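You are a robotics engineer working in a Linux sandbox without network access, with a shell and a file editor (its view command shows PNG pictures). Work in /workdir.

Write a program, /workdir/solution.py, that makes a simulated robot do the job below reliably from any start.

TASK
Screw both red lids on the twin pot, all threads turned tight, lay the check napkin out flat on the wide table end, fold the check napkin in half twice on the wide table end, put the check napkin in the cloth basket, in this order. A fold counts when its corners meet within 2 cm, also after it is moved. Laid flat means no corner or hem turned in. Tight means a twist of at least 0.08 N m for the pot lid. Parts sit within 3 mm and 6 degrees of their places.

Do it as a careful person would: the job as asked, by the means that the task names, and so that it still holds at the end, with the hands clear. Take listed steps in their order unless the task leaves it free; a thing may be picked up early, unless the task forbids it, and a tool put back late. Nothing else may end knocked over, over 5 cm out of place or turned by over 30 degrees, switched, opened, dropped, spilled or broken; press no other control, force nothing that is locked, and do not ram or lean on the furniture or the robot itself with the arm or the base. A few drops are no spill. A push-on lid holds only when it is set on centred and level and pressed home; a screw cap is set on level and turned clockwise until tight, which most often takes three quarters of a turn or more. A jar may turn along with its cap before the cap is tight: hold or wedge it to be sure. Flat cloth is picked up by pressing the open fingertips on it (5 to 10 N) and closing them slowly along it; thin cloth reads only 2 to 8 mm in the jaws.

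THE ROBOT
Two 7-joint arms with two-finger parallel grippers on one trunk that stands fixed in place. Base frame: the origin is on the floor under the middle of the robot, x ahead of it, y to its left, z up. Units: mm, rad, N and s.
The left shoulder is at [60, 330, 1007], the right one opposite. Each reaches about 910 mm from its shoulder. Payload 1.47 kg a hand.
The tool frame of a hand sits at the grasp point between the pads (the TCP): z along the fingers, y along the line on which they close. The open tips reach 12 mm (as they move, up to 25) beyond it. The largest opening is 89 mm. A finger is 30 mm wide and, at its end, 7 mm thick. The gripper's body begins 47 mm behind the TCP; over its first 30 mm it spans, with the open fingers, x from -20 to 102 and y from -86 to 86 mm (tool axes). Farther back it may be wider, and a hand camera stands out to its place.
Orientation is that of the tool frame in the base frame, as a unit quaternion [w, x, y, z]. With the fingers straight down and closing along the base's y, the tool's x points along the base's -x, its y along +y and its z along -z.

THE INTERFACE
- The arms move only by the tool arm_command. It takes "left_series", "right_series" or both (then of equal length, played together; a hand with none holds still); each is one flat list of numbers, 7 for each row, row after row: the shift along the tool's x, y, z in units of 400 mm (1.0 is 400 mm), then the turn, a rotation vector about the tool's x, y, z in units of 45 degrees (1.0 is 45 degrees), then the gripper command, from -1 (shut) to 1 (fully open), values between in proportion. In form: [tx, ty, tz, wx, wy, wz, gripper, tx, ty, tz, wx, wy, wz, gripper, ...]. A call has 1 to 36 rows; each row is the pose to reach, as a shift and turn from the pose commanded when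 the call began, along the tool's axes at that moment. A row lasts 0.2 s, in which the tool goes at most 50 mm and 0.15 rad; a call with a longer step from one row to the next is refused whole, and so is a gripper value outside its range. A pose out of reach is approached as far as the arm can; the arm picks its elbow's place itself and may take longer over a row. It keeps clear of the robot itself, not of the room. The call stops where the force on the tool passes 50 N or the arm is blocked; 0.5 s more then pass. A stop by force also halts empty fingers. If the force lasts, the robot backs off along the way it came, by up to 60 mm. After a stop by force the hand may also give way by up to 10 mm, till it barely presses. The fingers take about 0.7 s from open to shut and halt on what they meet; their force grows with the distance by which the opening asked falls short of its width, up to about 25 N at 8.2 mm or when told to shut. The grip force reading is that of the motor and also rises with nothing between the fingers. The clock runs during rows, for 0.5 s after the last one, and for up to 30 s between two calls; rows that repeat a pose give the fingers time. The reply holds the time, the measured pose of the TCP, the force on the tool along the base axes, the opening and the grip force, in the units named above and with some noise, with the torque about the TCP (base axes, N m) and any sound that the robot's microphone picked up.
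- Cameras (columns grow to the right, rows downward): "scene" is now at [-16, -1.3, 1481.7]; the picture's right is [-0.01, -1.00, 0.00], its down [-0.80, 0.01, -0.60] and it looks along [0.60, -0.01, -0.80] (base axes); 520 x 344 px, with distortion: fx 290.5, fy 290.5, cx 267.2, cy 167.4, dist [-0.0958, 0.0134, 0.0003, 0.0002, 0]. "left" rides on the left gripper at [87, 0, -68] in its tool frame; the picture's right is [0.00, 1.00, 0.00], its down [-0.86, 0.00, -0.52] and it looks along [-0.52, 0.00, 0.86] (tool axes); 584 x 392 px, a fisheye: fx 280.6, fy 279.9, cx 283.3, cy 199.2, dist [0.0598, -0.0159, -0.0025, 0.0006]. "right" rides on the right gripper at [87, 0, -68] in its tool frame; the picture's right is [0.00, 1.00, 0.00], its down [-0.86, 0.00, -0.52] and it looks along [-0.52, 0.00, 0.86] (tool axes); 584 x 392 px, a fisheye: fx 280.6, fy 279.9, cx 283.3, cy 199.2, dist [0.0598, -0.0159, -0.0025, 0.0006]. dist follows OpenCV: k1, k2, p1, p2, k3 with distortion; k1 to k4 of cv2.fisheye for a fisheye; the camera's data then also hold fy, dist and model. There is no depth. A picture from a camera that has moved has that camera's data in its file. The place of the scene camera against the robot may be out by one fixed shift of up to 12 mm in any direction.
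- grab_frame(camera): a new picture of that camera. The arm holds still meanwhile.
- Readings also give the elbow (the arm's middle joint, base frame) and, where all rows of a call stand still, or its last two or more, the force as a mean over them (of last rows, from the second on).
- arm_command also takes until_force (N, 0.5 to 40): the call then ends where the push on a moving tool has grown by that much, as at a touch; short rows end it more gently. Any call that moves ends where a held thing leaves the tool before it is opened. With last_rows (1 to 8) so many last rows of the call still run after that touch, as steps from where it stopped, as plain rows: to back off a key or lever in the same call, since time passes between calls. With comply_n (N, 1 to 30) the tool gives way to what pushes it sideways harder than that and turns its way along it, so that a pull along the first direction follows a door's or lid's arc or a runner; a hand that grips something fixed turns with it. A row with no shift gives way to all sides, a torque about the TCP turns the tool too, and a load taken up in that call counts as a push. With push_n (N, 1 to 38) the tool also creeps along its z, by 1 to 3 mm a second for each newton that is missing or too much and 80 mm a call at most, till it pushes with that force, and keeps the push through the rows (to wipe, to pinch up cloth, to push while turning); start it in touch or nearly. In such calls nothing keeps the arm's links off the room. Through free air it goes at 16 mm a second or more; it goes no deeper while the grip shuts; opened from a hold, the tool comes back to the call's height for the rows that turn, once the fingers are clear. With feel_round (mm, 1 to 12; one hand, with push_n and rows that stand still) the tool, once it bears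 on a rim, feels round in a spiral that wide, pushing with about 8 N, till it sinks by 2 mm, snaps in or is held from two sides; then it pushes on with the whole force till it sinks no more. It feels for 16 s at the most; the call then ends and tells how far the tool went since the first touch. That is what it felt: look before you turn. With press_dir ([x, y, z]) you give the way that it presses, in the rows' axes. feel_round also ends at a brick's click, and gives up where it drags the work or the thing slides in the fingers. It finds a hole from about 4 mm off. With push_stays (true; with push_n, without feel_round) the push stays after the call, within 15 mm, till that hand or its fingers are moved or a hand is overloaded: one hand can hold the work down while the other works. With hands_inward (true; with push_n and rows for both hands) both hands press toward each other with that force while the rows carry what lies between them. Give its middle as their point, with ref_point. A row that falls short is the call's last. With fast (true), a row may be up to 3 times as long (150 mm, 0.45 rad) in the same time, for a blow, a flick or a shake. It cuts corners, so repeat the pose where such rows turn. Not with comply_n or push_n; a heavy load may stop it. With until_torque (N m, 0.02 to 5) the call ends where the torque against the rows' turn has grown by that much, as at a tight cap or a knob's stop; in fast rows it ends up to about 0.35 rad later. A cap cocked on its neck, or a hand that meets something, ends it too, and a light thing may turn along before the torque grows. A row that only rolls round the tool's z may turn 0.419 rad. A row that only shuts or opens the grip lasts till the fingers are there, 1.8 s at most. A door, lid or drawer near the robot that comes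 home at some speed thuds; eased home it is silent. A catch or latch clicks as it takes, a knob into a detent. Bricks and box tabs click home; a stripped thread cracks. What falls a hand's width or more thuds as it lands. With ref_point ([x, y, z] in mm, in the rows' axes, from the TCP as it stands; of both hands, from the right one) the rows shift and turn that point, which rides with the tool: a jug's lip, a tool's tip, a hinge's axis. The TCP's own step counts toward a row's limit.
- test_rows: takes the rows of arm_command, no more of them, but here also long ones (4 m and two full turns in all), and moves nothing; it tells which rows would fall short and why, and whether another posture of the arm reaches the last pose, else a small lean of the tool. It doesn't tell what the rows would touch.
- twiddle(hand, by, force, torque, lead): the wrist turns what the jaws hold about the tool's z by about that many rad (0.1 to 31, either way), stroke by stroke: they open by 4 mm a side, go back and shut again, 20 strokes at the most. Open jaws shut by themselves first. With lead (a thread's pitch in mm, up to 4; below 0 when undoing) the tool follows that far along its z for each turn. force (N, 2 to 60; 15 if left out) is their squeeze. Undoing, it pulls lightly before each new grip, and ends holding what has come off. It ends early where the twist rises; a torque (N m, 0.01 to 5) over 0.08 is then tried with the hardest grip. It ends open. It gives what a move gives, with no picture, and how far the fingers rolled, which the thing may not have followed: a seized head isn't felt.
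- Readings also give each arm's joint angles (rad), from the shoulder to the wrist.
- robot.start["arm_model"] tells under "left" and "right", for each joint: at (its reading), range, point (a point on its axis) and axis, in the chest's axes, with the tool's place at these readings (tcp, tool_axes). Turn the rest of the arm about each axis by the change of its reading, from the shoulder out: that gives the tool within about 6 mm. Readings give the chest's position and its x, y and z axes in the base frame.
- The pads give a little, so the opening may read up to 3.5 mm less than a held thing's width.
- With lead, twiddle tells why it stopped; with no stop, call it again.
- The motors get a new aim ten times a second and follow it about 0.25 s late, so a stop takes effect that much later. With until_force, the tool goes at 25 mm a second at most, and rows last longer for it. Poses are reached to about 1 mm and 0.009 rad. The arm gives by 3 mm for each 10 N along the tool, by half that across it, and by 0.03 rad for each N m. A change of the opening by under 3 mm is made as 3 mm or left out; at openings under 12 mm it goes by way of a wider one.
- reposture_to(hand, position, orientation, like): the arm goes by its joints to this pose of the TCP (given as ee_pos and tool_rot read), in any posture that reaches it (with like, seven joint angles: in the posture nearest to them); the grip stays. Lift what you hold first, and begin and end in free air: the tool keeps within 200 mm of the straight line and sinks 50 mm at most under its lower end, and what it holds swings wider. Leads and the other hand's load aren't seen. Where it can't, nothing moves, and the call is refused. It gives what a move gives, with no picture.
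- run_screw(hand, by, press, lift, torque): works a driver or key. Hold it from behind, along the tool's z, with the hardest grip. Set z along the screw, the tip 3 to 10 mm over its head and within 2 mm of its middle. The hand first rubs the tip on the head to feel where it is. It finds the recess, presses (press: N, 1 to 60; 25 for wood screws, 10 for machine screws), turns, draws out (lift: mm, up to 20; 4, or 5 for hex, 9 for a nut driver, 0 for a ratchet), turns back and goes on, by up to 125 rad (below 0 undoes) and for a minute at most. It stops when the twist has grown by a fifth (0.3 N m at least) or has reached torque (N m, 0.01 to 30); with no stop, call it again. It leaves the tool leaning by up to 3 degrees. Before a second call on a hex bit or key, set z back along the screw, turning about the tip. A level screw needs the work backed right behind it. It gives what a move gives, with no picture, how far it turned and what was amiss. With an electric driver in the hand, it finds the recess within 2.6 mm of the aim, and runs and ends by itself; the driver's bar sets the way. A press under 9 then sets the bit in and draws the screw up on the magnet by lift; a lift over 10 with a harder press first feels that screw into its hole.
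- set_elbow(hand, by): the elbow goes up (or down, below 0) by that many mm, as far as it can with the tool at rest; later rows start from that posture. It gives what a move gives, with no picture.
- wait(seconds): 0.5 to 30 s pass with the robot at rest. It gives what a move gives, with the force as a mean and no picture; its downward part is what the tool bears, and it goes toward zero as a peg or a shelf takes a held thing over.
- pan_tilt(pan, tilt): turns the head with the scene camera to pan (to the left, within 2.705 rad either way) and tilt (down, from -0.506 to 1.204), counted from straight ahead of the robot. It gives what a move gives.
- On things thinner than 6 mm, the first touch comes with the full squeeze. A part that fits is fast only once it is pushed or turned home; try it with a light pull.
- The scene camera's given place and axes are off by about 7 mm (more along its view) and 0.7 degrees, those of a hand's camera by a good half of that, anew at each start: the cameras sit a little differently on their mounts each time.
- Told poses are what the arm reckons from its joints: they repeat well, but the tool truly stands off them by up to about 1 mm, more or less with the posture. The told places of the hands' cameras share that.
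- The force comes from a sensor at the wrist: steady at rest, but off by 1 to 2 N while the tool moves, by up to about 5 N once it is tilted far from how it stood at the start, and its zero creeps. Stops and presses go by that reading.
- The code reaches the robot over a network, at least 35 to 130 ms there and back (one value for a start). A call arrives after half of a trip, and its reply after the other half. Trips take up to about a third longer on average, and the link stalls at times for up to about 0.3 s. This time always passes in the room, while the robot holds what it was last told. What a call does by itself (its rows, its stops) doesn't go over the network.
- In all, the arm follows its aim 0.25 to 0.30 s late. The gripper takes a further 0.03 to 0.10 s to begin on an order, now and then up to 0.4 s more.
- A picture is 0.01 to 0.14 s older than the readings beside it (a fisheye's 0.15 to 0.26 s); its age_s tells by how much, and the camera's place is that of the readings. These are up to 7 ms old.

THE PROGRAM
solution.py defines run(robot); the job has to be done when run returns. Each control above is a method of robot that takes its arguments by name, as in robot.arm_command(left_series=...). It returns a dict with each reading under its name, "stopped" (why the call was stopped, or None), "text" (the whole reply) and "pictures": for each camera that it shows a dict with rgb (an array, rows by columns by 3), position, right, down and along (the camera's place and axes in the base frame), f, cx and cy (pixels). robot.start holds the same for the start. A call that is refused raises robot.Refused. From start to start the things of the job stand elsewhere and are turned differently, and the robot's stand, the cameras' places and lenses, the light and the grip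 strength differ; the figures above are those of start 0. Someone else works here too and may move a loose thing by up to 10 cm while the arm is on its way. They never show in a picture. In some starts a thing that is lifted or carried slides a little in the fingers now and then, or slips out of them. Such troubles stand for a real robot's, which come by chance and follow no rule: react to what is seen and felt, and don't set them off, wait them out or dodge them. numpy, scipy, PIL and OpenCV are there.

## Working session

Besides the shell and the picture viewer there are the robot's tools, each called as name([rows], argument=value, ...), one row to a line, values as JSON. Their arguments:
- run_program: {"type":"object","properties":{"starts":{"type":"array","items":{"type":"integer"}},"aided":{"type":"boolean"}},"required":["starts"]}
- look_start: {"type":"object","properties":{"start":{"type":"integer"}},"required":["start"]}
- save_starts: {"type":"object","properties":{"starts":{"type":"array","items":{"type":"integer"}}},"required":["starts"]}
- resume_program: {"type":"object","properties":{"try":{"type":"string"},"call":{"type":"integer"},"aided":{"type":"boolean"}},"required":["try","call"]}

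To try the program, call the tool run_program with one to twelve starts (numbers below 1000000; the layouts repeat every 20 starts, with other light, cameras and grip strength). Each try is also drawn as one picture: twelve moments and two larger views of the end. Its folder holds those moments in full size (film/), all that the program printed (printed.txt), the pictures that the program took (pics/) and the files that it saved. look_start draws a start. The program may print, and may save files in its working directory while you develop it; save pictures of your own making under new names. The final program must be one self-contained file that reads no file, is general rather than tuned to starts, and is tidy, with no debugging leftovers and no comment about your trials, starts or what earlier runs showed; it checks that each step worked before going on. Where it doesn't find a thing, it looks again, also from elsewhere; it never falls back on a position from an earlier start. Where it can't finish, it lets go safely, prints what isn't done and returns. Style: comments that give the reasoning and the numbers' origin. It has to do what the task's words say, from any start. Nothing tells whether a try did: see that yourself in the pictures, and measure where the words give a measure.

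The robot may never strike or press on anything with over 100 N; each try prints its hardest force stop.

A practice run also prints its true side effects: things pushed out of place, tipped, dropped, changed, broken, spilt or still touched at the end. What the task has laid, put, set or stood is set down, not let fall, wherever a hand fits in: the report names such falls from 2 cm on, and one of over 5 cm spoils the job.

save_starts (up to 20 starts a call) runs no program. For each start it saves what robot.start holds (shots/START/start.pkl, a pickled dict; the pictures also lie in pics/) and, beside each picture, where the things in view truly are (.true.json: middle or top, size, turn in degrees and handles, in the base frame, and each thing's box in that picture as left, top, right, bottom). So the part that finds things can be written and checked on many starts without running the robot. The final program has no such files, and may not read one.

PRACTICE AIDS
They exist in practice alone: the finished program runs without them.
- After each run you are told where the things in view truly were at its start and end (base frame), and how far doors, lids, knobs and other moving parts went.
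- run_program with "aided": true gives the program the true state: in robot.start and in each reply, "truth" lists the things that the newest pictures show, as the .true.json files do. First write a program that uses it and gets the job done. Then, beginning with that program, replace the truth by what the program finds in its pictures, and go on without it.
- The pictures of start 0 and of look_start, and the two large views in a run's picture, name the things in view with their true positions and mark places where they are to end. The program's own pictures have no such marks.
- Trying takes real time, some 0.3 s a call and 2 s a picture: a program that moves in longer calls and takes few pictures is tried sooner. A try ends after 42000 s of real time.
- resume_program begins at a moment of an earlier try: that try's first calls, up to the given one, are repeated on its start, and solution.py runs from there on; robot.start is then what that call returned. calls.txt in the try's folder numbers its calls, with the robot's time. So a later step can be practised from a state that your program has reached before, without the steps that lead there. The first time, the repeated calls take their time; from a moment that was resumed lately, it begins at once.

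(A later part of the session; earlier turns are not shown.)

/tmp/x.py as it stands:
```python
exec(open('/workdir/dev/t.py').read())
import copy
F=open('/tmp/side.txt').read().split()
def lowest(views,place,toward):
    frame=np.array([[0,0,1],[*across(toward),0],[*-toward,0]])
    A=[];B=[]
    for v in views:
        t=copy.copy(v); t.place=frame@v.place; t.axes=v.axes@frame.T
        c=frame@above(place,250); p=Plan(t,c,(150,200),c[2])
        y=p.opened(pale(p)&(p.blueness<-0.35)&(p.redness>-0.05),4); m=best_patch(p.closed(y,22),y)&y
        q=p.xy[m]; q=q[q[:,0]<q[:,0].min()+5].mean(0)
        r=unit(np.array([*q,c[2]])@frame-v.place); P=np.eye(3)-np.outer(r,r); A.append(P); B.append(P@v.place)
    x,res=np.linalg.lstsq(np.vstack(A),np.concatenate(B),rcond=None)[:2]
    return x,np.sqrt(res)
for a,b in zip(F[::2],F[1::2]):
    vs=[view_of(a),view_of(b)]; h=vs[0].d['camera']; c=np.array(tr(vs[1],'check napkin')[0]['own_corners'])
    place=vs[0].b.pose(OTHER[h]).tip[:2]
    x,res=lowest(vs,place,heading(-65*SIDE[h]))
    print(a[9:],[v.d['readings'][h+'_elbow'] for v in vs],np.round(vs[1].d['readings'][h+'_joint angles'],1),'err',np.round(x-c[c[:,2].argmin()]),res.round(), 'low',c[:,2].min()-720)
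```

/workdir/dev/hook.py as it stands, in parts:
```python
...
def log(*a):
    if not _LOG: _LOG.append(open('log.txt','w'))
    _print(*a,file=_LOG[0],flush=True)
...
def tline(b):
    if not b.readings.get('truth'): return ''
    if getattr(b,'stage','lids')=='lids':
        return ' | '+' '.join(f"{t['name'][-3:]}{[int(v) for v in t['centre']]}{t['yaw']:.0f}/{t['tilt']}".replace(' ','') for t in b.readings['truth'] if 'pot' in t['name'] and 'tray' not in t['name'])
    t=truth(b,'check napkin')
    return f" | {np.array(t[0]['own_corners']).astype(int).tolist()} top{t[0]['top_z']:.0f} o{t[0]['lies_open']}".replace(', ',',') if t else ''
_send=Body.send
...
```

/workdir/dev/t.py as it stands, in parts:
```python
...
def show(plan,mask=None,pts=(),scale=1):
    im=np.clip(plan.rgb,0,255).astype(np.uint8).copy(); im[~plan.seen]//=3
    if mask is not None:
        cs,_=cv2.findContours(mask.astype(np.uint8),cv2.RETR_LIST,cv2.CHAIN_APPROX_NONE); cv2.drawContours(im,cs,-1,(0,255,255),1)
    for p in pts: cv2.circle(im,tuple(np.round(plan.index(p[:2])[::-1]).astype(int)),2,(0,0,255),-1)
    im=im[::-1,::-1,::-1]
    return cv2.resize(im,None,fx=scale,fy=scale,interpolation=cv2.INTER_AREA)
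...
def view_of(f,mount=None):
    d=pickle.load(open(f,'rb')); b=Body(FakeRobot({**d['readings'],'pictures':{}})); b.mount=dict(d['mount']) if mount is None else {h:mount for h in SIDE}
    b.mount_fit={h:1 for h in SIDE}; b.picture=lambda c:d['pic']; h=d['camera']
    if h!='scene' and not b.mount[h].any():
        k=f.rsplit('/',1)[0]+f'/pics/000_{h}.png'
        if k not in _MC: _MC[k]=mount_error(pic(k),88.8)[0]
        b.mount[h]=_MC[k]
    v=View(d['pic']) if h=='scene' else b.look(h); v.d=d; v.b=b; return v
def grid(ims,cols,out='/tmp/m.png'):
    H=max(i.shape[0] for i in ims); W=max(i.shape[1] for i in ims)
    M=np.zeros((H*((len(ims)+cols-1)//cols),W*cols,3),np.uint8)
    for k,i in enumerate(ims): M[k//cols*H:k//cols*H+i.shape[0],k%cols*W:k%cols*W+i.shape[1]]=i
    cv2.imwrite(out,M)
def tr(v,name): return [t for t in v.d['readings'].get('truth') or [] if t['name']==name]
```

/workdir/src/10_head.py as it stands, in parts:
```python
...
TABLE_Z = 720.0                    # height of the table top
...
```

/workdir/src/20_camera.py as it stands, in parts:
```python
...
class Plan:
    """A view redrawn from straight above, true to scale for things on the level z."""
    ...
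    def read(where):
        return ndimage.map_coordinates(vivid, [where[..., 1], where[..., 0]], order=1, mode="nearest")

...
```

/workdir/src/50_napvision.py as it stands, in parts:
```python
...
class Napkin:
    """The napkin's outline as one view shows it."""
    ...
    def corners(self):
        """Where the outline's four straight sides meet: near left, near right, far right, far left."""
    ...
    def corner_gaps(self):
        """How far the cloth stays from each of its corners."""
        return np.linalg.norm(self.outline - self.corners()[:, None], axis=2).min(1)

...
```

```bash
cd /workdir && ls runs | tail -12 && cat dev/top.sh dev/step.sh && for r in runs/056_*; do echo == $r; grep -E "^(MEAS|TRUE|>> (fold|put_in))" $r/log.txt | cut -c1-200; done
```

```text
054_start23
055_start23
056_start60
056_start61
056_start62
056_start64
056_start66
056_start67
056_start69
056_start71
056_start73
056_start76
#!/bin/bash
# top.sh RUN: step outline
awk '/^#/{n=$1} /^>>/{printf "%s%s ",$2,n} /^HANG/{printf "[%s %s %s] ",$2,$3,$4} /^OPEN/{printf "%s ",$2} /^PRINT/{printf "\n   !! %s %s\n",n,substr($0,7,90)} /^SEEN/{match($0,/sides.*/); s=substr($0,RSTART+6); gsub(/, /,",",s); printf "\n  {%s} ",s} /^MEAS/{match($0,/\]\] .*/); s=substr($0,RSTART+3); gsub(/, /,",",s); printf "\n  M %s ",s} /^TRUE/{s=substr($0,6); gsub(/, /,",",s); sub(/ \[[0-9.,]*\] top/," top",s); printf "T %s ",s}' /workdir/runs/$1/log.txt | sed -E 's/(\.[0-9])[0-9]{6,}/\1/g; s/ strip [0-9]{3}\.[0-9]//; s/ packet [0-9]{3}\.[0-9]//; s/take_long_hem/LONG/g; s/catch_lowest/catch/g; s/swap_to_flap/swap/g; s/take_near_hem/NEAR/g; s/lay_back#[0-9]*//g'; echo
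#!/bin/bash
# step.sh RUN STEP NTH LINES : log lines of the NTH occurrence of a step (joints and forces dropped unless J=1)
awk -v s="$2" -v k="${3:-1}" '$1==">>"&&$2==s{n++} n>=k&&/^#/{print}' /workdir/runs/$1/log.txt | grep -v " pic \|reposture" | head -${4:-8} | sed 's/ tz[-0-9.]*//g; s/ t=[0-9.]*//; s/{[^}]*}//; s/ top[0-9]*//; s/ l\[0,0\]//g; s/ e[0-5]\.[0-9]//g' | { [ -n "$F" ] && cat || sed 's/ F\[[^]]*\]//g'; } | { [ -n "$J" ] && cat || sed 's/ j=\[[^]]*\]//g'; } | sed 's/  */ /g' | awk '{ i=index($0,"|"); if(i){ t=substr($0,i); if(t==last) $0=substr($0,1,i-1); last=t }; print }' | cut -c1-260
== runs/056_start60
MEAS [[404, 247], [394, -165], [667, -171], [679, 243]] [412.0, 272.8999938964844, 414.3999938964844, 274.3999938964844] strip 271.7 packet 448.3
TRUE [[402, 249, 723], [392, -161, 728], [667, -172, 721], [674, 244, 721]] [410.2, 497.5, 272.1, 275.3, 493.6, 416.1] top 728.0 1.0
>> fold_lengthwise
MEAS [[415, 248], [401, -164], [538, -171], [555, 248]] [412.6000061035156, 137.3000030517578, 419.70001220703125, 139.89999389648438] strip 7.6 packet 417.4
TRUE [[550, 247, 721], [537, -166, 721], [537, -169, 725], [547, 247, 722]] [413.2, 416.2, 3.2, 5.0, 413.1, 416.1] top 728.0 0.51
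>> fold_crosswise
MEAS [[417, 226], [408, 16], [549, 10], [555, 223]] [210.39999389648438, 142.0, 212.89999389648438, 138.6999969482422] strip 7.4 packet 6.2
TRUE [[551, 18, 725], [544, 13, 723], [545, 12, 726], [548, 20, 724]] [8.8, 8.5, 3.7, 3.3, 8.1, 8.8] top 737.0 0.26
>> put_in_basket
MEAS [[482, 489], [472, 275], [618, 268], [627, 485]] [214.39999389648438, 145.89999389648438, 217.39999389648438, 144.5] strip 15.1 packet 16.5
TRUE [[618, 276, 729], [612, 276, 729], [611, 273, 734], [614, 276, 728]] [6.0, 9.1, 4.1, 5.9, 2.2, 7.3] top 739.0 0.26
MEAS [[403, 244], [399, -172], [672, -173], [679, 240]] [415.8999938964844, 273.20001220703125, 413.1000061035156, 276.20001220703125] strip 275.3 packet 446.0
TRUE [[405, 243, 724], [398, -168, 725], [672, -174, 721], [678, 241, 721]] [411.1, 495.2, 273.0, 274.1, 495.7, 415.0] top 726.0 1.0
>> fold_lengthwise
MEAS [[411, 244], [407, -171], [543, -173], [552, 248]] [414.3999938964844, 136.89999389648438, 420.70001220703125, 140.6999969482422] strip 7.6 packet 419.4
TRUE [[545, 245, 721], [542, -168, 721], [542, -170, 724], [544, 236, 722]] [413.0, 415.0, 9.1, 3.6, 404.0, 406.0] top 734.0 0.52
>> fold_crosswise
MEAS [[411, 224], [408, 15], [549, 13], [548, 227]] [209.10000610351562, 140.1999969482422, 213.89999389648438, 136.60000610351562] strip 5.9 packet 6.4
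TRUE [[539, 13, 723], [547, 18, 724], [547, 18, 728], [547, 29, 726]] [9.5, 10.7, 18.1, 4.0, 11.2, 11.2] top 735.0 0.26
>> put_in_basket
MEAS [[483, 491], [474, 273], [621, 271], [627, 486]] [217.60000610351562, 146.8000030517578, 215.10000610351562, 144.0] strip 16.7 packet 14.2
TRUE [[612, 277, 730], [618, 278, 731], [616, 277, 733], [612, 277, 729]] [6.2, 5.0, 1.0, 3.0, 6.4, 5.7] top 734.0 0.26
== runs/056_start61
MEAS [[547, 97], [547, -319], [816, -316], [819, 100]] [415.5, 269.0, 415.8999938964844, 272.20001220703125] strip 267.3 packet 448.7
TRUE [[549, 93, 721], [544, -318, 726], [818, -316, 723], [817, 88, 721]] [411.1, 489.5, 268.0, 274.0, 489.3, 404.0] top 733.0 0.98
>> fold_lengthwise
MEAS [[558, 100], [558, -318], [695, -319], [694, 101]] [418.79998779296875, 136.5, 419.0, 136.60000610351562] strip 3.8 packet 416.0
TRUE [[692, 94, 721], [694, -319, 721], [695, -316, 726], [690, 89, 722]] [413.0, 410.0, 5.5, 5.9, 408.0, 405.1] top 735.0 0.51
>> fold_crosswise
== runs/056_start62
MEAS [[356, 283], [349, -129], [623, -134], [629, 278]] [412.29998779296875, 274.3999938964844, 411.70001220703125, 273.1000061035156] strip 271.8 packet 444.2
TRUE [[351, 284, 724], [346, -124, 725], [621, -136, 721], [624, 280, 721]] [408.0, 499.3, 273.0, 275.3, 490.4, 416.0] top 728.0 0.99
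>> fold_lengthwise
MEAS [[363, 285], [356, -130], [495, -130], [501, 289]] [414.29998779296875, 138.8000030517578, 419.0, 138.10000610351562] strip 4.7 packet 416.0
TRUE [[493, 287, 721], [493, -126, 721], [492, -132, 723], [494, 282, 721]] [413.0, 419.0, 5.1, 6.4, 408.0, 414.0] top 730.0 0.51
>> fold_crosswise
MEAS [[356, 253], [349, 46], [488, 33], [495, 251]] [207.60000610351562, 140.39999389648438, 218.3000030517578, 139.60000610351562] strip 11.4 packet 14.9
TRUE [[475, 32, 724], [487, 44, 726], [486, 41, 729], [485, 55, 729]] [17.1, 15.1, 25.6, 4.4, 11.6, 14.0] top 737.0 0.26
>> put_in_basket
MEAS [[426, 544], [388, 330], [536, 304], [566, 519]] [216.89999389648438, 150.3000030517578, 217.5, 141.8000030517578] strip 23.7 packet 21.0
TRUE [[523, 308, 729], [534, 316, 728], [532, 314, 731], [524, 312, 728]] [13.6, 11.0, 4.2, 4.1, 10.8, 8.8] top 741.0 0.26
MEAS [[357, 278], [357, -138], [634, -138], [627, 280]] [416.20001220703125, 276.6000061035156, 418.20001220703125, 270.70001220703125] strip 276.2 packet 457.2
TRUE [[357, -135, 722], [362, 273, 739], [629, 274, 729], [624, -136, 733]] [408.4, 491.2, 267.2, 267.2, 485.8, 410.0] top 739.0 0.98
>> fold_lengthwise
MEAS [[357, 273], [362, -138], [500, -140], [493, 288]] [411.20001220703125, 138.10000610351562, 428.3999938964844, 137.5] strip 17.2 packet 434.8
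TRUE [[493, -135, 721], [467, 272, 720], [487, 271, 750], [490, -137, 732]] [407.8, 407.1, 11.6, 36.1, 409.8, 408.4] top 750.0 0.49
== runs/056_start64
MEAS [[398, 290], [408, -117], [681, -114], [669, 304]] [406.79998779296875, 272.3999938964844, 417.3999938964844, 271.6000061035156] strip 268.0 packet 453.4
TRUE [[670, 303, 723], [678, -112, 721], [406, -116, 721], [398, 284, 729]] [415.1, 495.2, 272.7, 272.0, 485.1, 400.2] top 732.0 0.97
>> fold_lengthwise
MEAS [[403, 290], [437, -110], [574, -111], [541, 311]] [401.3999938964844, 137.3000030517578, 423.3999938964844, 139.6999969482422] strip 22.1 packet 424.8
TRUE [[537, 306, 726], [560, -107, 722], [561, -112, 721], [534, 301, 721]] [413.7, 418.7, 7.7, 5.2, 408.8, 413.9] top 729.0 0.5
MEAS [[407, 310], [393, -110], [668, -117], [680, 299]] [419.6000061035156, 275.70001220703125, 416.70001220703125, 273.1000061035156] strip 274.4 packet 454.0
TRUE [[409, 304, 721], [395, -107, 730], [668, -116, 721], [680, 297, 721]] [411.3, 493.4, 271.1, 273.3, 494.5, 413.2] top 730.0 1.0
>> fold_lengthwise
MEAS [[415, 313], [403, -106], [542, -115], [554, 306]] [419.1000061035156, 139.5, 421.5, 139.0] strip 3.2 packet 421.1
TRUE [[550, 303, 721], [537, -111, 721], [538, -110, 724], [551, 303, 721]] [414.2, 413.2, 1.0, 3.3, 414.2, 413.2] top 729.0 0.51
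>> fold_crosswise
MEAS [[425, 297], [411, 86], [553, 75], [566, 290]] [211.5, 142.8000030517578, 215.39999389648438, 140.5] strip 9.4 packet 10.7
TRUE [[548, 83, 724], [542, 76, 722], [551, 81, 726], [549, 85, 723]] [9.4, 4.1, 2.4, 11.0, 11.4, 5.4] top 737.0 0.26
>> put_in_basket
MEAS [[432, 567], [438, 349], [585, 353], [579, 571]] [217.6999969482422, 146.1999969482422, 218.39999389648438, 146.89999389648438] strip 16.7 packet 18.3
TRUE [[579, 360, 729], [576, 357, 728], [578, 359, 738], [579, 360, 728]] [4.4, 9.1, 1.0, 10.4, 4.2, 10.1] top 738.0 0.26
== runs/056_start66
MEAS [[455, 147], [446, -270], [718, -272], [730, 144]] [418.0, 271.70001220703125, 416.5, 275.1000061035156] strip 273.3 packet 451.4
TRUE [[719, -273, 721], [727, 139, 732], [454, 144, 724], [445, -268, 721]] [412.2, 494.1, 274.0, 273.2, 495.3, 412.1] top 732.0 1.0
>> fold_lengthwise
MEAS [[465, 151], [455, -266], [589, -272], [605, 152]] [417.29998779296875, 134.39999389648438, 424.1000061035156, 139.60000610351562] strip 7.2 packet 426.2
TRUE [[590, -268, 726], [598, 145, 733], [597, 144, 721], [585, -269, 726]] [413.1, 412.1, 5.1, 12.1, 414.3, 413.2] top 733.0 0.5
>> fold_crosswise
MEAS [[455, 145], [450, -272], [722, -272], [730, 146]] [417.29998779296875, 272.3999938964844, 417.5, 274.79998779296875] strip 272.6 packet 453.5
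TRUE [[725, -272, 721], [728, 142, 730], [454, 142, 721], [448, -270, 723]] [414.1, 494.8, 277.0, 274.1, 498.2, 412.0] top 730.0 1.0
>> fold_lengthwise
MEAS [[464, 144], [456, -269], [593, -273], [603, 149]] [413.3999938964844, 137.0, 422.0, 139.3000030517578] strip 8.7 packet 422.0
TRUE [[592, -271, 724], [598, 142, 730], [595, 142, 721], [590, -272, 724]] [413.1, 413.0, 2.2, 9.5, 414.1, 414.0] top 730.0 0.52
>> fold_crosswise
== runs/056_start67
MEAS [[493, 235], [493, -175], [768, -174], [763, 239]] [410.5, 274.70001220703125, 413.29998779296875, 270.1000061035156] strip 272.5 packet 447.3
TRUE [[491, 236, 721], [492, -173, 727], [766, -177, 721], [755, 229, 721]] [409.0, 496.2, 264.1, 274.1, 480.4, 406.1] top 728.0 1.0
>> fold_lengthwise
MEAS [[508, 233], [514, -179], [650, -178], [648, 242]] [412.1000061035156, 135.89999389648438, 420.29998779296875, 140.0] strip 8.6 packet 418.5
TRUE [[643, 238, 721], [648, -176, 721], [647, -179, 722], [640, 229, 722]] [414.0, 417.0, 9.5, 3.3, 405.1, 408.1] top 730.0 0.51
>> fold_crosswise
MEAS [[504, 205], [504, 11], [660, 11], [640, 235]] [194.1999969482422, 155.60000610351562, 225.60000610351562, 139.3000030517578] strip 46.4 packet 37.7
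TRUE [[655, 15, 721], [638, 21, 723], [640, 21, 724], [647, 38, 722]] [18.1, 16.4, 24.4, 2.2, 19.3, 18.5] top 743.0 0.26
MEAS [[494, 228], [502, -185], [774, -178], [769, 236]] [412.5, 272.29998779296875, 414.20001220703125, 275.0] strip 272.9 packet 447.4
TRUE [[497, 227, 721], [502, -183, 724], [773, -180, 721], [761, 223, 721]] [410.0, 491.8, 264.0, 271.0, 481.6, 403.2] top 730.0 1.0
>> fold_lengthwise
MEAS [[505, 227], [512, -188], [649, -180], [645, 236]] [415.5, 136.39999389648438, 416.5, 140.5] strip 4.1 packet 411.0
TRUE [[636, 233, 721], [647, -182, 721], [645, -182, 722], [632, 220, 722]] [415.1, 415.1, 13.6, 2.2, 402.3, 402.2] top 732.0 0.5
>> fold_crosswise
MEAS [[496, 204], [506, 7], [668, 18], [629, 239]] [197.3000030517578, 161.89999389648438, 224.1999969482422, 136.89999389648438] strip 53.9 packet 42.1
TRUE [[656, 20, 722], [638, 24, 724], [637, 24, 726], [651, 46, 722]] [18.5, 19.8, 26.5, 2.2, 25.6, 26.4] top 742.0 0.27
== runs/056_start69
MEAS [[502, 303], [501, -115], [773, -118], [772, 299]] [417.79998779296875, 271.6000061035156, 416.70001220703125, 269.3999938964844] strip 266.2 packet 451.6
TRUE [[776, 299, 725], [775, -112, 721], [501, -110, 723], [506, 298, 729]] [411.0, 492.9, 270.0, 274.0, 490.4, 408.1] top 729.0 0.99
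>> fold_lengthwise
MEAS [[508, 297], [510, -120], [646, -117], [643, 301]] [417.0, 136.6999969482422, 417.8999938964844, 135.10000610351562] strip 3.7 packet 413.8
TRUE [[643, 300, 727], [645, -112, 722], [643, -114, 721], [631, 287, 720]] [412.0, 414.0, 19.0, 3.0, 399.3, 401.2] top 731.0 0.5
>> fold_crosswise
MEAS [[508, 308], [489, 98], [644, 80], [641, 293]] [211.3000030517578, 156.39999389648438, 212.8000030517578, 134.60000610351562] strip 35.8 packet 25.3
TRUE [[644, 104, 721], [624, 93, 727], [626, 93, 722], [609, 97, 723]] [23.6, 21.1, 35.7, 5.4, 16.0, 17.5] top 738.0 0.27
MEAS [[508, 310], [492, -100], [767, -109], [773, 305]] [410.6000061035156, 274.8999938964844, 413.6000061035156, 264.5] strip 272.9 packet 448.0
TRUE [[504, 316, 726], [490, -93, 727], [765, -105, 721], [764, 299, 721]] [409.2, 495.4, 260.6, 275.3, 478.3, 404.0] top 729.0 0.98
>> fold_lengthwise
MEAS [[517, 314], [504, -100], [641, -106], [650, 315]] [413.79998779296875, 136.6999969482422, 421.1000061035156, 133.5] strip 8.1 packet 420.2
TRUE [[646, 316, 724], [640, -98, 721], [638, -99, 722], [647, 304, 723]] [414.1, 415.1, 12.1, 2.4, 402.1, 403.1] top 732.0 0.5
>> fold_crosswise
MEAS [[517, 284], [502, 81], [651, 82], [652, 291]] [203.8000030517578, 148.60000610351562, 208.8000030517578, 135.5] strip 20.9 packet 14.9
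TRUE [[617, 100, 721], [624, 84, 724], [646, 95, 722], [626, 122, 721]] [17.7, 29.4, 23.8, 24.7, 38.2, 33.6] top 744.0 0.25
>> put_in_basket
MEAS [[555, 602], [516, 384], [670, 350], [699, 581]] [221.60000610351562, 157.60000610351562, 232.60000610351562, 145.10000610351562] strip 39.8 packet 50.9
TRUE [[636, 360, 728], [654, 387, 726], [672, 394, 725], [659, 383, 732]] [32.5, 49.6, 32.8, 19.3, 8.8, 18.4] top 746.0 0.28
== runs/056_start71
MEAS [[457, 247], [433, -161], [707, -174], [730, 237]] [408.79998779296875, 274.29998779296875, 411.3999938964844, 273.70001220703125] strip 271.6 packet 443.5
TRUE [[725, 237, 721], [696, -166, 721], [434, -160, 721], [461, 242, 728]] [404.0, 492.2, 264.1, 262.1, 470.9, 403.0] top 729.0 0.99
>> fold_lengthwise
MEAS [[472, 249], [450, -157], [588, -171], [611, 250]] [407.0, 138.1999969482422, 422.0, 138.8000030517578] strip 15.0 packet 422.0
TRUE [[605, 244, 722], [576, -160, 722], [581, -171, 721], [602, 242, 721]] [405.0, 415.7, 3.7, 12.1, 402.8, 413.5] top 733.0 0.5
MEAS [[453, 243], [450, -171], [723, -174], [727, 242]] [414.1000061035156, 272.6000061035156, 416.29998779296875, 274.5] strip 272.1 packet 451.4
TRUE [[455, 243, 721], [451, -166, 729], [723, -175, 721], [724, 237, 721]] [409.1, 496.5, 269.1, 272.3, 486.8, 412.0] top 729.0 1.0
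>> fold_lengthwise
MEAS [[459, 246], [458, -172], [592, -174], [599, 246]] [418.0, 134.39999389648438, 420.3999938964844, 140.0] strip 3.9 packet 418.9
TRUE [[593, 241, 721], [588, -168, 721], [591, -173, 727], [594, 239, 722]] [409.0, 414.0, 2.4, 8.4, 407.0, 412.0] top 732.0 0.51
>> fold_crosswise
MEAS [[462, 221], [454, 11], [595, 7], [600, 220]] [210.5, 140.60000610351562, 213.0, 137.60000610351562] strip 4.9 packet 5.0
TRUE [[583, 7, 722], [591, 14, 721], [594, 10, 730], [590, 22, 727]] [10.7, 13.9, 17.3, 10.3, 10.0, 13.0] top 736.0 0.26
>> put_in_basket
MEAS [[559, 489], [562, 273], [707, 278], [704, 494]] [216.10000610351562, 145.5, 215.8000030517578, 145.1999969482422] strip 14.0 packet 13.7
TRUE [[697, 283, 729], [702, 286, 728], [703, 283, 735], [699, 286, 728]] [5.9, 8.5, 3.7, 7.7, 3.0, 8.6] top 739.0 0.26
== runs/056_start73
MEAS [[357, 195], [347, -221], [623, -226], [631, 192]] [415.70001220703125, 276.6000061035156, 417.29998779296875, 273.5] strip 276.3 packet 455.7
TRUE [[354, 189, 721], [349, -220, 725], [625, -225, 721], [620, 184, 721]] [409.1, 494.8, 266.0, 276.1, 486.5, 409.0] top 728.0 1.0
>> fold_lengthwise
MEAS [[360, 201], [350, -222], [488, -225], [501, 194]] [422.8999938964844, 138.5, 419.20001220703125, 140.89999389648438] strip 6.0 packet 416.4
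TRUE [[493, 191, 721], [486, -221, 721], [488, -223, 722], [491, 186, 722]] [412.1, 414.0, 5.5, 3.0, 407.0, 409.0] top 731.0 0.51
>> fold_crosswise
MEAS [[348, 182], [355, -234], [630, -231], [619, 186]] [415.3999938964844, 274.8999938964844, 416.79998779296875, 271.1000061035156] strip 272.9 packet 453.7
TRUE [[620, 186, 725], [628, -229, 721], [355, -231, 721], [351, 174, 731]] [415.1, 494.1, 269.3, 273.0, 489.1, 405.1] top 731.0 0.99
>> fold_lengthwise
MEAS [[353, 181], [361, -236], [500, -236], [491, 183]] [416.3999938964844, 139.8000030517578, 419.1000061035156, 137.1999969482422] strip 3.8 packet 416.1
TRUE [[488, 182, 730], [494, -232, 724], [492, -232, 723], [475, 169, 721]] [414.1, 414.1, 20.5, 2.2, 401.5, 401.4] top 733.0 0.51
>> fold_crosswise
== runs/056_start76
MEAS [[359, 342], [350, -72], [622, -72], [630, 340]] [414.79998779296875, 272.1000061035156, 412.1000061035156, 270.5] strip 267.2 packet 443.5
TRUE [[633, 341, 724], [625, -72, 723], [351, -71, 721], [364, 333, 729]] [413.1, 499.3, 269.2, 274.0, 481.9, 404.3] top 730.0 0.99
>> fold_lengthwise
MEAS [[360, 346], [350, -68], [489, -72], [497, 347]] [414.1000061035156, 138.3000030517578, 419.0, 137.39999389648438] strip 4.9 packet 416.0
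TRUE [[498, 345, 725], [487, -70, 724], [485, -71, 721], [483, 331, 720]] [415.1, 416.2, 21.1, 3.7, 401.0, 402.0] top 730.0 0.51
>> fold_crosswise
MEAS [[359, 348], [351, -66], [622, -69], [631, 345]] [414.29998779296875, 271.6000061035156, 413.8999938964844, 272.0] strip 267.0 packet 446.4
TRUE [[632, 345, 724], [621, -70, 721], [351, -64, 726], [365, 340, 729]] [415.2, 496.2, 267.1, 270.1, 483.4, 404.3] top 729.0 0.98
>> fold_lengthwise
MEAS [[361, 349], [355, -63], [492, -70], [498, 352]] [412.3999938964844, 137.3000030517578, 421.3999938964844, 137.6999969482422] strip 9.2 packet 420.8
TRUE [[499, 348, 729], [488, -66, 721], [482, -67, 721], [485, 335, 720]] [414.2, 415.4, 21.1, 6.1, 401.0, 402.0] top 732.0 0.51
>> fold_crosswise
```

```bash
cd /workdir && cat dev/arm.py dev/t.py dev/rb.sh; cat dev/fan.py
```

```text
exec(open('/workdir/dev/t.py').read())
AM=pickle.load(open('/workdir/shots/0/start.pkl','rb'))['arm_model']
def fk(h,q):
    m=AM[h]; P=np.array(m['point'],float); A=np.array(m['axis'],float)
    # forearm start: foot of the elbow on joint 5's axis
    f=P[4]+A[4]*((P[3]-P[4])@A[4])
    pts=np.vstack([P,m['tcp'],f]); own=[0,1,2,3,4,5,6,7,4]; T=np.array(m['tool_axes'],float)
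    for j in range(7):
        R=Rotation.from_rotvec(A[j]*(q[j]-m['at'][j])); c=pts[j].copy()
        for i in range(9):
            if own[i]>j: pts[i]=c+R.apply(pts[i]-c)
        A[j+1:]=R.apply(A[j+1:]) if j<6 else A[j+1:]; T=R.apply(T)
    return pts+[0,0,1007],T
def ik(h,pose,j3=0):
    t=np.radians(arm_bearing(h,pose.tip)); q0=np.array([-SIDE[h]*t,0.5,j3,1.6,0,1.2,SIDE[h]*(np.radians(pose.yaw-180)-t)])
    if h=='right': q0=np.array([t,0.5,j3,1.6,0,1.2,-(np.radians(pose.yaw-180)-t)])
    def r(q):
        p,T=fk(h,q); return np.concatenate([p[7]-pose.tcp,200*(T-pose.rotation.as_matrix().T).ravel(),[50*(q[2]-j3)]])
    s=least_squares(r,q0); return s.x,np.abs(s.fun).max()
def segs(h,q):
    p,T=fk(h,q); tcp=p[7]; cam=tcp+87*T[0]-80*T[2]
    return {'fore':(p[8],p[4]),'wrist':(p[4],p[6]-97*T[2]),'col':(p[6]-97*T[2],tcp-110*T[2]),'cam':(cam,tcp-90*T[2])}
def sd(a,b):
    u=np.linspace(0,1,25)[:,None]; return np.linalg.norm((a[0]+u*(a[1]-a[0]))[:,None]-(b[0]+u*(b[1]-b[0])),axis=2).min()
def clear(ql,qr):
    L,R=segs('left',ql),segs('right',qr); return sorted((round(sd(L[a],R[b])),a,b) for a in L for b in R)[:3]
import glob,json,pickle,time
for _f in sorted(glob.glob('/workdir/src/*.py')): exec(compile(open(_f).read(),_f,'exec'))
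np.set_printoptions(suppress=True, linewidth=200, precision=2)
def pic(png):
    p=json.load(open(png[:-4]+'.json')); p['rgb']=cv2.imread(png)[...,::-1].copy(); return p
def hv(p,err,tcp=None):
    v=View(p); R=v.axes.T@MOUNT_AXES; t=mounted_view(p,err)
    tcp=v.place-R@MOUNT_PLACE if tcp is None else np.array(tcp)
    return View(p,tcp+R@t.place,t.axes@R.T)
def show(plan,mask=None,pts=(),scale=1):
    im=np.clip(plan.rgb,0,255).astype(np.uint8).copy(); im[~plan.seen]//=3
    if mask is not None:
        cs,_=cv2.findContours(mask.astype(np.uint8),cv2.RETR_LIST,cv2.CHAIN_APPROX_NONE); cv2.drawContours(im,cs,-1,(0,255,255),1)
    for p in pts: cv2.circle(im,tuple(np.round(plan.index(p[:2])[::-1]).astype(int)),2,(0,0,255),-1)
    im=im[::-1,::-1,::-1]
    return cv2.resize(im,None,fx=scale,fy=scale,interpolation=cv2.INTER_AREA)
class FakeRobot:
    def __init__(s,r): s.start=r
_MC={}
def view_of(f,mount=None):
    d=pickle.load(open(f,'rb')); b=Body(FakeRobot({**d['readings'],'pictures':{}})); b.mount=dict(d['mount']) if mount is None else {h:mount for h in SIDE}
    b.mount_fit={h:1 for h in SIDE}; b.picture=lambda c:d['pic']; h=d['camera']
    if h!='scene' and not b.mount[h].any():
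        k=f.rsplit('/',1)[0]+f'/pics/000_{h}.png'
        if k not in _MC: _MC[k]=mount_error(pic(k),88.8)[0]
        b.mount[h]=_MC[k]
    v=View(d['pic']) if h=='scene' else b.look(h); v.d=d; v.b=b; return v
def grid(ims,cols,out='/tmp/m.png'):
    H=max(i.shape[0] for i in ims); W=max(i.shape[1] for i in ims)
    M=np.zeros((H*((len(ims)+cols-1)//cols),W*cols,3),np.uint8)
    for k,i in enumerate(ims): M[k//cols*H:k//cols*H+i.shape[0],k%cols*W:k%cols*W+i.shape[1]]=i
    cv2.imwrite(out,M)
def tr(v,name): return [t for t in v.d['readings'].get('truth') or [] if t['name']==name]
#!/bin/bash
# rb.sh 'RUN:CALL RUN:CALL' dev/x.py : build for resumes of those runs (state picked by the clock)
cd /workdir; python3 - "$1" > /tmp/state.py <<'P'
import pickle,glob,sys,numpy as np
S=[]
for a in sys.argv[1].split():
    r,c=a.split(':'); r='runs/'+r; s=pickle.load(open(r+'/state.pkl','rb'))
    t=[float(l.split()[1]) for l in open(r+'/calls.txt') if l.split()[0]==c][0]
    S.append({'n':int(r.split('start')[1]),'key':t,'L':(float(s['L'][0]),*[np.round(x,1).tolist() for x in s['L'][1:]]),'mount':{h:np.array(m).tolist() for h,m in s['mount'].items()}})
print('STATES='+repr(S))
print([(s['n'],s['key']) for s in S],file=sys.stderr)
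P
shift; dev/build.sh dev/hook.py /tmp/state.py "$@"
exec(open('/workdir/dev/t.py').read())
import re,sys
def phase(n,place,along):
    p=n.plan; d=p.xy-place
    w=np.exp(-(d@along)**2/(2*24**2)-(d@across(along))**2/(2*12**2))*p.shrunk(n.mask,4)
    sw=w*(p.blueness-p.mean(p.blueness,n.mask,14))
    return (sw*np.exp(2j*np.pi*(d@along)/CHECK)).sum()
for f in sorted(glob.glob('/workdir/runs/'+sys.argv[1]+'/log.txt')):
    L=open(f).read().split('\n')
    for i,l in enumerate(L):
        if l.startswith('>> fold_crosswise'):
            pics=[re.match(r'#(\d+) pic (\w+)',x) for x in L[:i]]; pics=[m for m in pics if m][-2:]
            mv=[x for x in L[i:i+14] if re.match(r'#\d+ t=\S+ [LR]\[',x)]
            if len(mv)<7 or 'short' in mv[1] or len(pics)<2: continue
            tips=lambda x:np.array([eval(m) for m in re.findall(r'[LR](\[[^]]*\]) y',x)])[:,:2]
            cor=lambda x:np.array(eval(re.search(r'\| (\[\[.*\]\])',x)[1]),float)
            vs=[view_of(f[:-7]+f'v{int(m[1]):03d}_{m[2]}.pkl') for m in pics]; t=tr(vs[1],'check napkin')[0]
            ns=[Napkin(v,t['centre'],(220,330)) for v in vs]; c=np.mean([n.corners() for n in ns],0)
            T=tips(mv[1]); T2=tips(mv[2]); own=cor(mv[0]); left=own[:,1]>own[:,1].mean()
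            hang=cor(mv[4]); lay=cor(mv[6])
            ax=unit(c[0]+c[3]-c[1]-c[2]); mid=(c[2]+c[3]-c[0]-c[1])/2
            pat=[]; ph=[]
            for n in ns:
                cc=n.corners(); o=(cc.mean(0)-c.mean(0)); far=c.mean(0)+o-48*across(ax); near=c.mean(0)+o+48*across(ax)
                a,b=phase(n,far,ax),phase(n,near,ax); pat.append(np.angle(a/b)/2/np.pi*CHECK/96); ph.append(np.angle(a+b)/2/np.pi*CHECK)
            perp=bearing(ax)-90
            print(f.split('/')[-2][-2:],'pinch-perp %5.1f (after %5.1f) mid-perp %5.1f'%(bearing(T[0]-T[1])-perp,bearing(T2[0]-T2[1])-perp,bearing(mid)-perp),'pat-perp',np.degrees(pat).round(1),'white at',np.round(ph,1),
              'fanhang %5.1f fanlay %5.1f'%(hang[left,0].mean()-hang[~left,0].mean(),lay[left,0].mean()-lay[~left,0].mean()),'dy',(lay[left,1].round()-lay[~left,1].mean()).round(),'pin off %.1f'%((T.mean(0)-c.mean(0))@ax),re.findall(r'op(\S+)',mv[3]))
```

```bash
cd /workdir && cat > dev/corn.py <<'E'
exec(open('/workdir/dev/t.py').read())
import re,sys
ims=[]
for f in sorted(glob.glob('/workdir/runs/'+sys.argv[1]+'/log.txt')):
    L=open(f).read().split('\n')
    for i,l in enumerate(L):
        if l.startswith('>> fold_lengthwise'):
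            pics=[re.match(r'#(\d+) pic (\w+)',x) for x in L[:i]]; pics=[m for m in pics if m][-2:]
            m=pics[0]; v=view_of(f[:-7]+f'v{int(m[1]):03d}_{m[2]}.pkl'); t=tr(v,'check napkin')[0]
            n=Napkin(v,t['centre'],(220,330)); c=n.corners(); own=np.array(t['own_corners'])
            row=[]
            for k in (0,1):
                p=Plan(v,c[k]+[15,-15 if k==0 else 15],42,TABLE_Z+2,0.5); row.append(show(p))
            im=np.hstack(row); 
            o=[own[np.linalg.norm(own[:,:2]-c[k],axis=1).argmin()] for k in (0,1)]
            cv2.putText(im,f"{f.split('/')[-2][-2:]} g{n.corner_gaps()[:2].round()} z{o[0][2]-720:.0f},{o[1][2]-720:.0f}",(2,14),0,0.5,(255,255,255),1)
            ims.append(im)
grid(ims,4)
E
python3 dev/corn.py '056_*'
```

```text
(no output)
```

View /tmp/m.png

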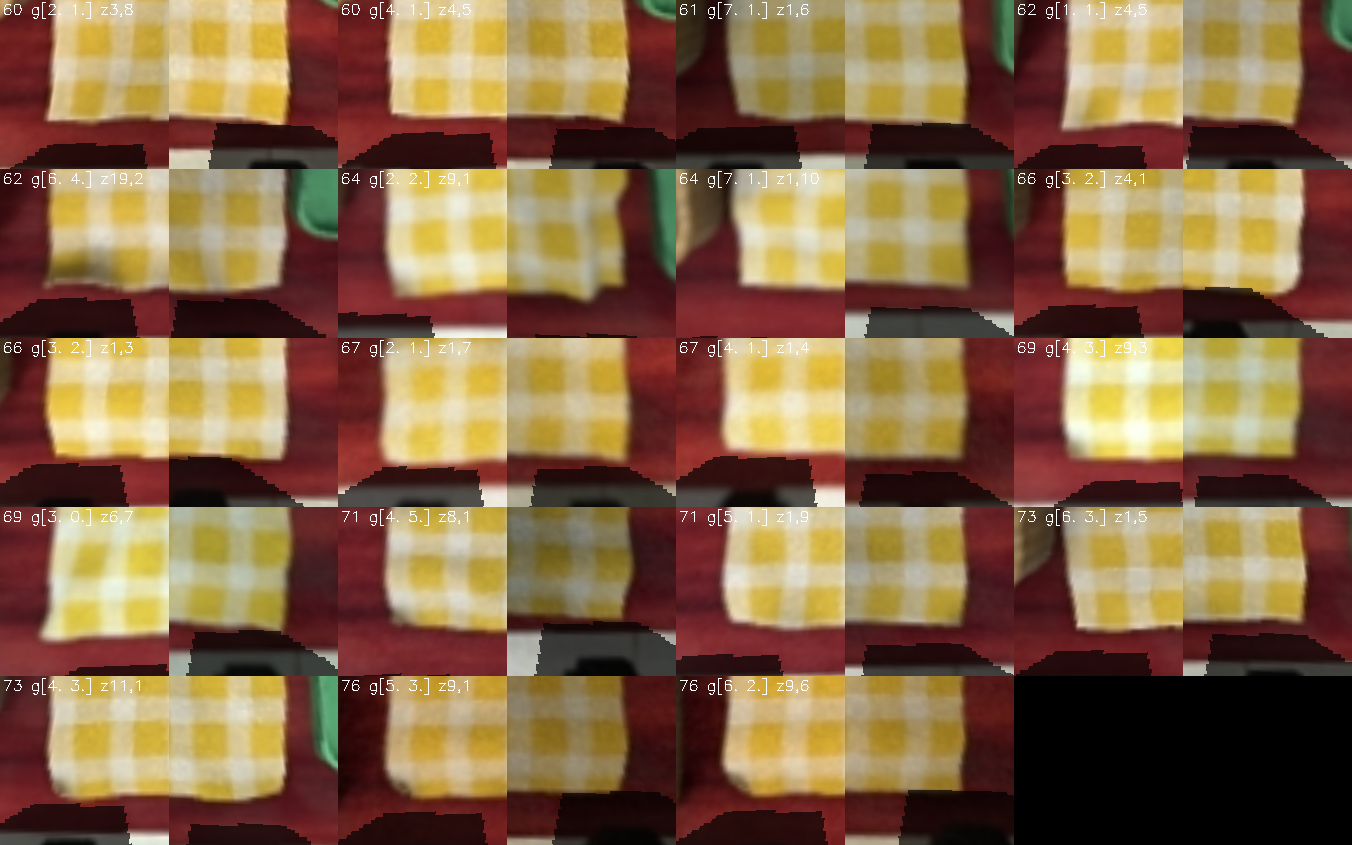

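```bash
cd /workdir && for a in "60 1" "60 2" "62 1" "71 1" "64 1" "67 1" "69 2"; do set -- $a; echo == $a; dev/step.sh 056_start$1 fold_crosswise $2 9 | tail -8 | cut -c1-200; done
```

```text
== 60 1
#155 L[529.6,39.3,-7.4] y178 op88.7 R[430.1,40.1,-5.5] y359 l[10,0] op88.7 
#156 L[530.4,37.1,1.9] y178 e9.4 op6.7 R[430.7,42.6,3.0] y359 l[10,0] e8.7 op2.9 | [[556,205,721],[539,-126,721],[538,-129,725],[554,203,722]] o0.41
#157 L[529.6,37.8,7.2] y178 op6.7 R[429.5,40.6,7.7] y359 l[10,0] op2.9 | [[555,204,721],[539,-126,721],[538,-129,725],[552,203,722]] o0.41
#158 L[530,-37,184] y179 op6.7 R[430,-34,185] y358 l[10,0] op2.9 | [[548,-25,733],[537,-40,731],[543,-47,734],[543,-15,736]] o0.05
#159 L[536.2,183.1,7.1] y179 op6.7 R[435.9,185.1,5.8] y359 l[10,0] op2.9 | [[551,18,725],[544,13,723],[545,12,726],[548,20,724]] o0.22
#160 L[536.1,183.5,6.0] y179 op36.0 R[435.5,185.0,5.3] y359 l[10,0] op36.8 | [[551,18,725],[544,13,723],[545,12,726],[548,20,723]] o0.24
#161 L[537,228,87] y179 op36.0 R[437,230,86] y359 l[10,0] op36.8 | [[551,18,725],[544,13,723],[545,12,726],[548,20,724]] o0.26
#162 L[536,358,136] y179 op36.0 R[437,100,136] y359 l[10,0] op36.8 
== 60 2
#274 L[531.1,35.3,-8.7] y180 op88.7 R[431.3,34.5,-4.1] y360 l[10,0] op88.7 
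#275 L[532.1,34.8,2.0] y180 e10.9 op8.4 R[431.5,36.6,3.5] y360 l[10,0] e7.7 op6.1 | [[551,203,721],[538,-131,721],[537,-132,724],[550,194,722]] o0.42
#276 L[530.4,36.0,6.6] y180 op3.2 R[430.0,35.1,7.7] y360 l[10,0] op2.9 | [[548,203,721],[540,-131,721],[539,-131,724],[547,193,722]] o0.41
#277 L[531,-36,184] y180 op3.2 R[431,-35,185] y360 l[10,0] op2.9 | [[532,-34,726],[543,-45,734],[547,-50,736],[540,-31,747]] o0.05
#278 L[530.4,185.0,8.9] y181 op4.1 R[429.7,184.9,6.3] y360 l[10,0] op2.9 | [[538,13,723],[546,17,724],[546,17,728],[547,29,726]] o0.22
#279 L[530.2,184.6,9.1] y181 op36.8 R[429.3,184.6,5.4] y360 l[10,0] op36.8 | [[539,13,723],[547,18,724],[546,18,728],[547,29,726]] o0.23
#280 L[529,230,87] y181 op36.8 R[428,229,85] y360 l[10,0] op36.8 | [[539,13,723],[547,18,724],[547,18,728],[547,29,726]] o0.26
#281 L[530,359,137] y181 op36.8 R[429,99,136] y360 l[10,0] op36.8 
== 62 1
#185 L[480.9,77.9,-6.8] y181 op88.7 R[381.9,77.1,-3.6] y361 l[10,0] op88.7 
#186 L[483.1,76.9,2.0] y181 e9.2 op10.8 R[381.7,77.6,3.4] y361 l[10,0] e7.1 op2.9 | [[497,248,721],[491,-88,721],[489,-93,723],[498,243,721]] o0.41
#187 L[480.7,78.4,5.7] y181 op10.8 R[380.3,76.2,7.8] y361 l[10,0] op2.9 | [[494,247,721],[491,-88,721],[489,-93,722],[495,242,721]] o0.41
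#188 L[480,-6,185] y180 op10.8 R[383,-7,185] y361 l[10,0] op2.9 | [[478,7,721],[494,-2,737],[495,-4,735],[492,10,737]] o0.05
#189 L[475.5,214.7,4.9] y181 op10.8 R[376.9,212.5,5.7] y361 l[10,0] op2.9 | [[475,32,724],[487,44,726],[486,42,729],[485,55,729]] o0.23
#190 L[475.6,214.6,5.0] y181 op36.9 R[376.9,212.4,5.7] y361 l[10,0] op36.9 | [[475,32,724],[487,44,726],[486,41,729],[485,55,729]] o0.24
#191 L[475,259,86] y181 op36.9 R[376,257,86] y361 l[10,0] op36.9 | [[475,32,724],[487,44,726],[486,41,729],[485,55,729]] o0.26
#192 L[475,389,136] y181 op36.9 R[375,127,136] y361 l[10,0] op36.9 
== 71 1
#359 L[579.2,34.3,-6.6] y180 op88.7 R[480.4,35.8,-4.4] y359 l[10,0] op88.7 
#360 L[580.3,33.9,1.8] y180 e8.6 op8.8 R[479.2,36.2,3.3] y360 l[10,0] e7.7 op4.0 | [[593,202,721],[587,-131,721],[589,-134,727],[594,199,722]] o0.41
#361 L[579.2,34.6,7.6] y180 op8.5 R[478.1,35.7,9.1] y360 l[10,0] op3.6 
#362 L[578,-40,184] y180 op8.5 R[480,-39,185] y360 l[10,0] op3.6 | [[582,-30,726],[587,-37,735],[598,-46,735],[587,-19,738]] o0.05
#363 L[581.6,180.7,5.3] y179 op8.5 R[480.6,181.8,5.6] y360 l[10,0] op3.6 | [[583,7,722],[591,14,721],[593,10,730],[590,22,727]] o0.22
#364 L[581.5,180.3,5.3] y179 op36.4 R[480.6,181.6,6.0] y360 l[10,0] op36.7 | [[583,7,722],[591,14,721],[594,10,730],[590,22,727]] o0.24
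#365 L[582,224,86] y179 op36.4 R[481,226,86] y360 l[10,0] op36.7 | [[583,7,722],[591,14,721],[594,10,730],[590,22,727]] o0.26
#366 L[582,354,135] y179 op36.4 R[480,96,136] y360 l[10,0] op36.7 
== 64 1
#308 L[530.6,95.0,-7.0] y177 op88.8 R[431.4,101.8,-3.9] y357 l[10,0] op88.8 
#309 L[533.1,95.7,1.9] y177 e9.2 op8.9 R[431.9,102.6,3.5] y357 l[10,0] e7.5 op2.9 | [[550,264,721],[539,-70,721],[541,-69,724],[549,264,722]] o0.41
#310 L[531.2,96.0,6.7] y177 op7.9 R[430.4,100.8,7.8] y357 l[10,-1] op2.9 | [[550,263,721],[540,-70,721],[541,-69,724],[549,263,722]] o0.41
#311 L[531,30,184] y176 op7.9 R[432,36,184] y357 l[10,0] op2.9 | [[544,30,734],[535,29,729],[547,10,736],[543,36,736]] o0.05
#312 L[543.3,249.8,6.5] y177 op8.4 R[444.4,255.4,5.8] y357 l[10,-1] op2.9 | [[548,83,724],[542,77,722],[551,80,726],[549,86,723]] o0.22
#313 L[543.2,249.7,6.5] y177 op36.5 R[444.3,255.4,5.7] y357 l[10,-1] op36.7 | [[548,83,724],[542,76,722],[551,80,726],[549,85,723]] o0.24
#314 L[546,295,86] y177 op36.5 R[447,300,85] y357 l[20,-1] op36.7 | [[548,83,724],[542,76,722],[551,81,726],[549,85,723]] o0.26
#315 L[547,425,136] y177 op36.5 R[447,170,135] y357 l[20,-1] op36.7 
== 67 1
#141 L[632.3,31.7,-6.8] y182 op88.8 R[531.9,24.9,-5.1] y362 l[10,0] op88.8 
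#142 L[632.3,28.5,1.3] y182 e8.3 op10.0 R[533.4,26.9,3.1] y362 l[10,0] e8.3 op4.0 | [[651,196,721],[640,-139,721],[638,-140,722],[648,187,722]] o0.41
#143 L[631.7,29.6,6.1] y182 op9.6 R[531.9,26.7,7.2] y362 l[10,0] op4.0 | [[653,199,721],[640,-139,721],[639,-140,721],[649,189,722]] o0.42
#144 L[632,-29,184] y182 op8.8 R[532,-32,185] y362 l[10,0] op4.0 | [[656,-28,723],[639,-33,735],[642,-36,738],[654,-27,740]] o0.05
#145 L[623.2,191.3,5.6] y182 op8.8 R[523.5,187.3,4.7] y362 l[10,0] op4.0 | [[655,15,721],[638,21,723],[640,22,724],[647,38,722]] o0.24
#146 L[623.2,190.9,5.8] y182 op36.0 R[523.6,187.2,4.6] y362 l[10,0] op36.0 | [[655,15,721],[638,21,723],[640,21,724],[647,38,722]] o0.25
#147 L[622,236,86] y182 op36.0 R[522,232,85] y362 l[10,0] op36.0 | [[655,15,721],[638,21,723],[640,21,724],[647,38,722]] o0.26
#148 L[621,366,136] y182 op36.0 R[522,102,135] y362 l[10,0] op36.0 
== 69 2
#359 L[627.6,102.9,-7.0] y179 op88.3 R[530.5,105.2,-4.9] y359 l[10,0] op88.8 | [[646,316,724],[639,-98,721],[637,-99,722],[647,304,723]] o0.51
#360 L[630.5,102.5,2.1] y179 e9.3 op9.9 R[529.4,105.7,3.7] y359 l[10,0] e8.6 op10.3 | [[651,279,725],[641,-60,721],[638,-60,722],[652,267,723]] o0.42
#361 L[629.0,103.3,6.6] y179 op9.7 R[527.9,105.1,8.1] y359 l[10,0] op10.3 | [[651,280,724],[641,-60,721],[638,-59,722],[652,268,723]] o0.42
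#362 L[628,41,184] y179 op9.7 R[529,43,184] y359 l[10,0] op10.3 | [[620,81,721],[624,35,725],[645,27,738],[636,64,731]] o0.07
#363 L[634.4,258.7,7.1] y179 l[14,0] op9.9 R[534.0,263.7,8.3] y359 l[24,0] op10.3 | [[614,101,721],[622,87,725],[644,98,724],[624,123,720]] o0.23
#364 L[634.0,259.2,7.4] y179 l[14,0] op36.8 R[533.8,262.8,6.8] y359 l[24,0] op36.1 | [[617,100,721],[624,84,723],[646,95,721],[626,122,721]] o0.24
#365 L[635,304,85] y179 l[14,0] op36.8 R[535,307,86] y359 l[46,0] op36.3 | [[617,100,721],[624,84,724],[646,95,722],[626,122,721]] o0.25
#366 L[636,434,136] y179 l[14,0] op36.8 R[535,178,137] y359 l[46,0] op36.3 
```

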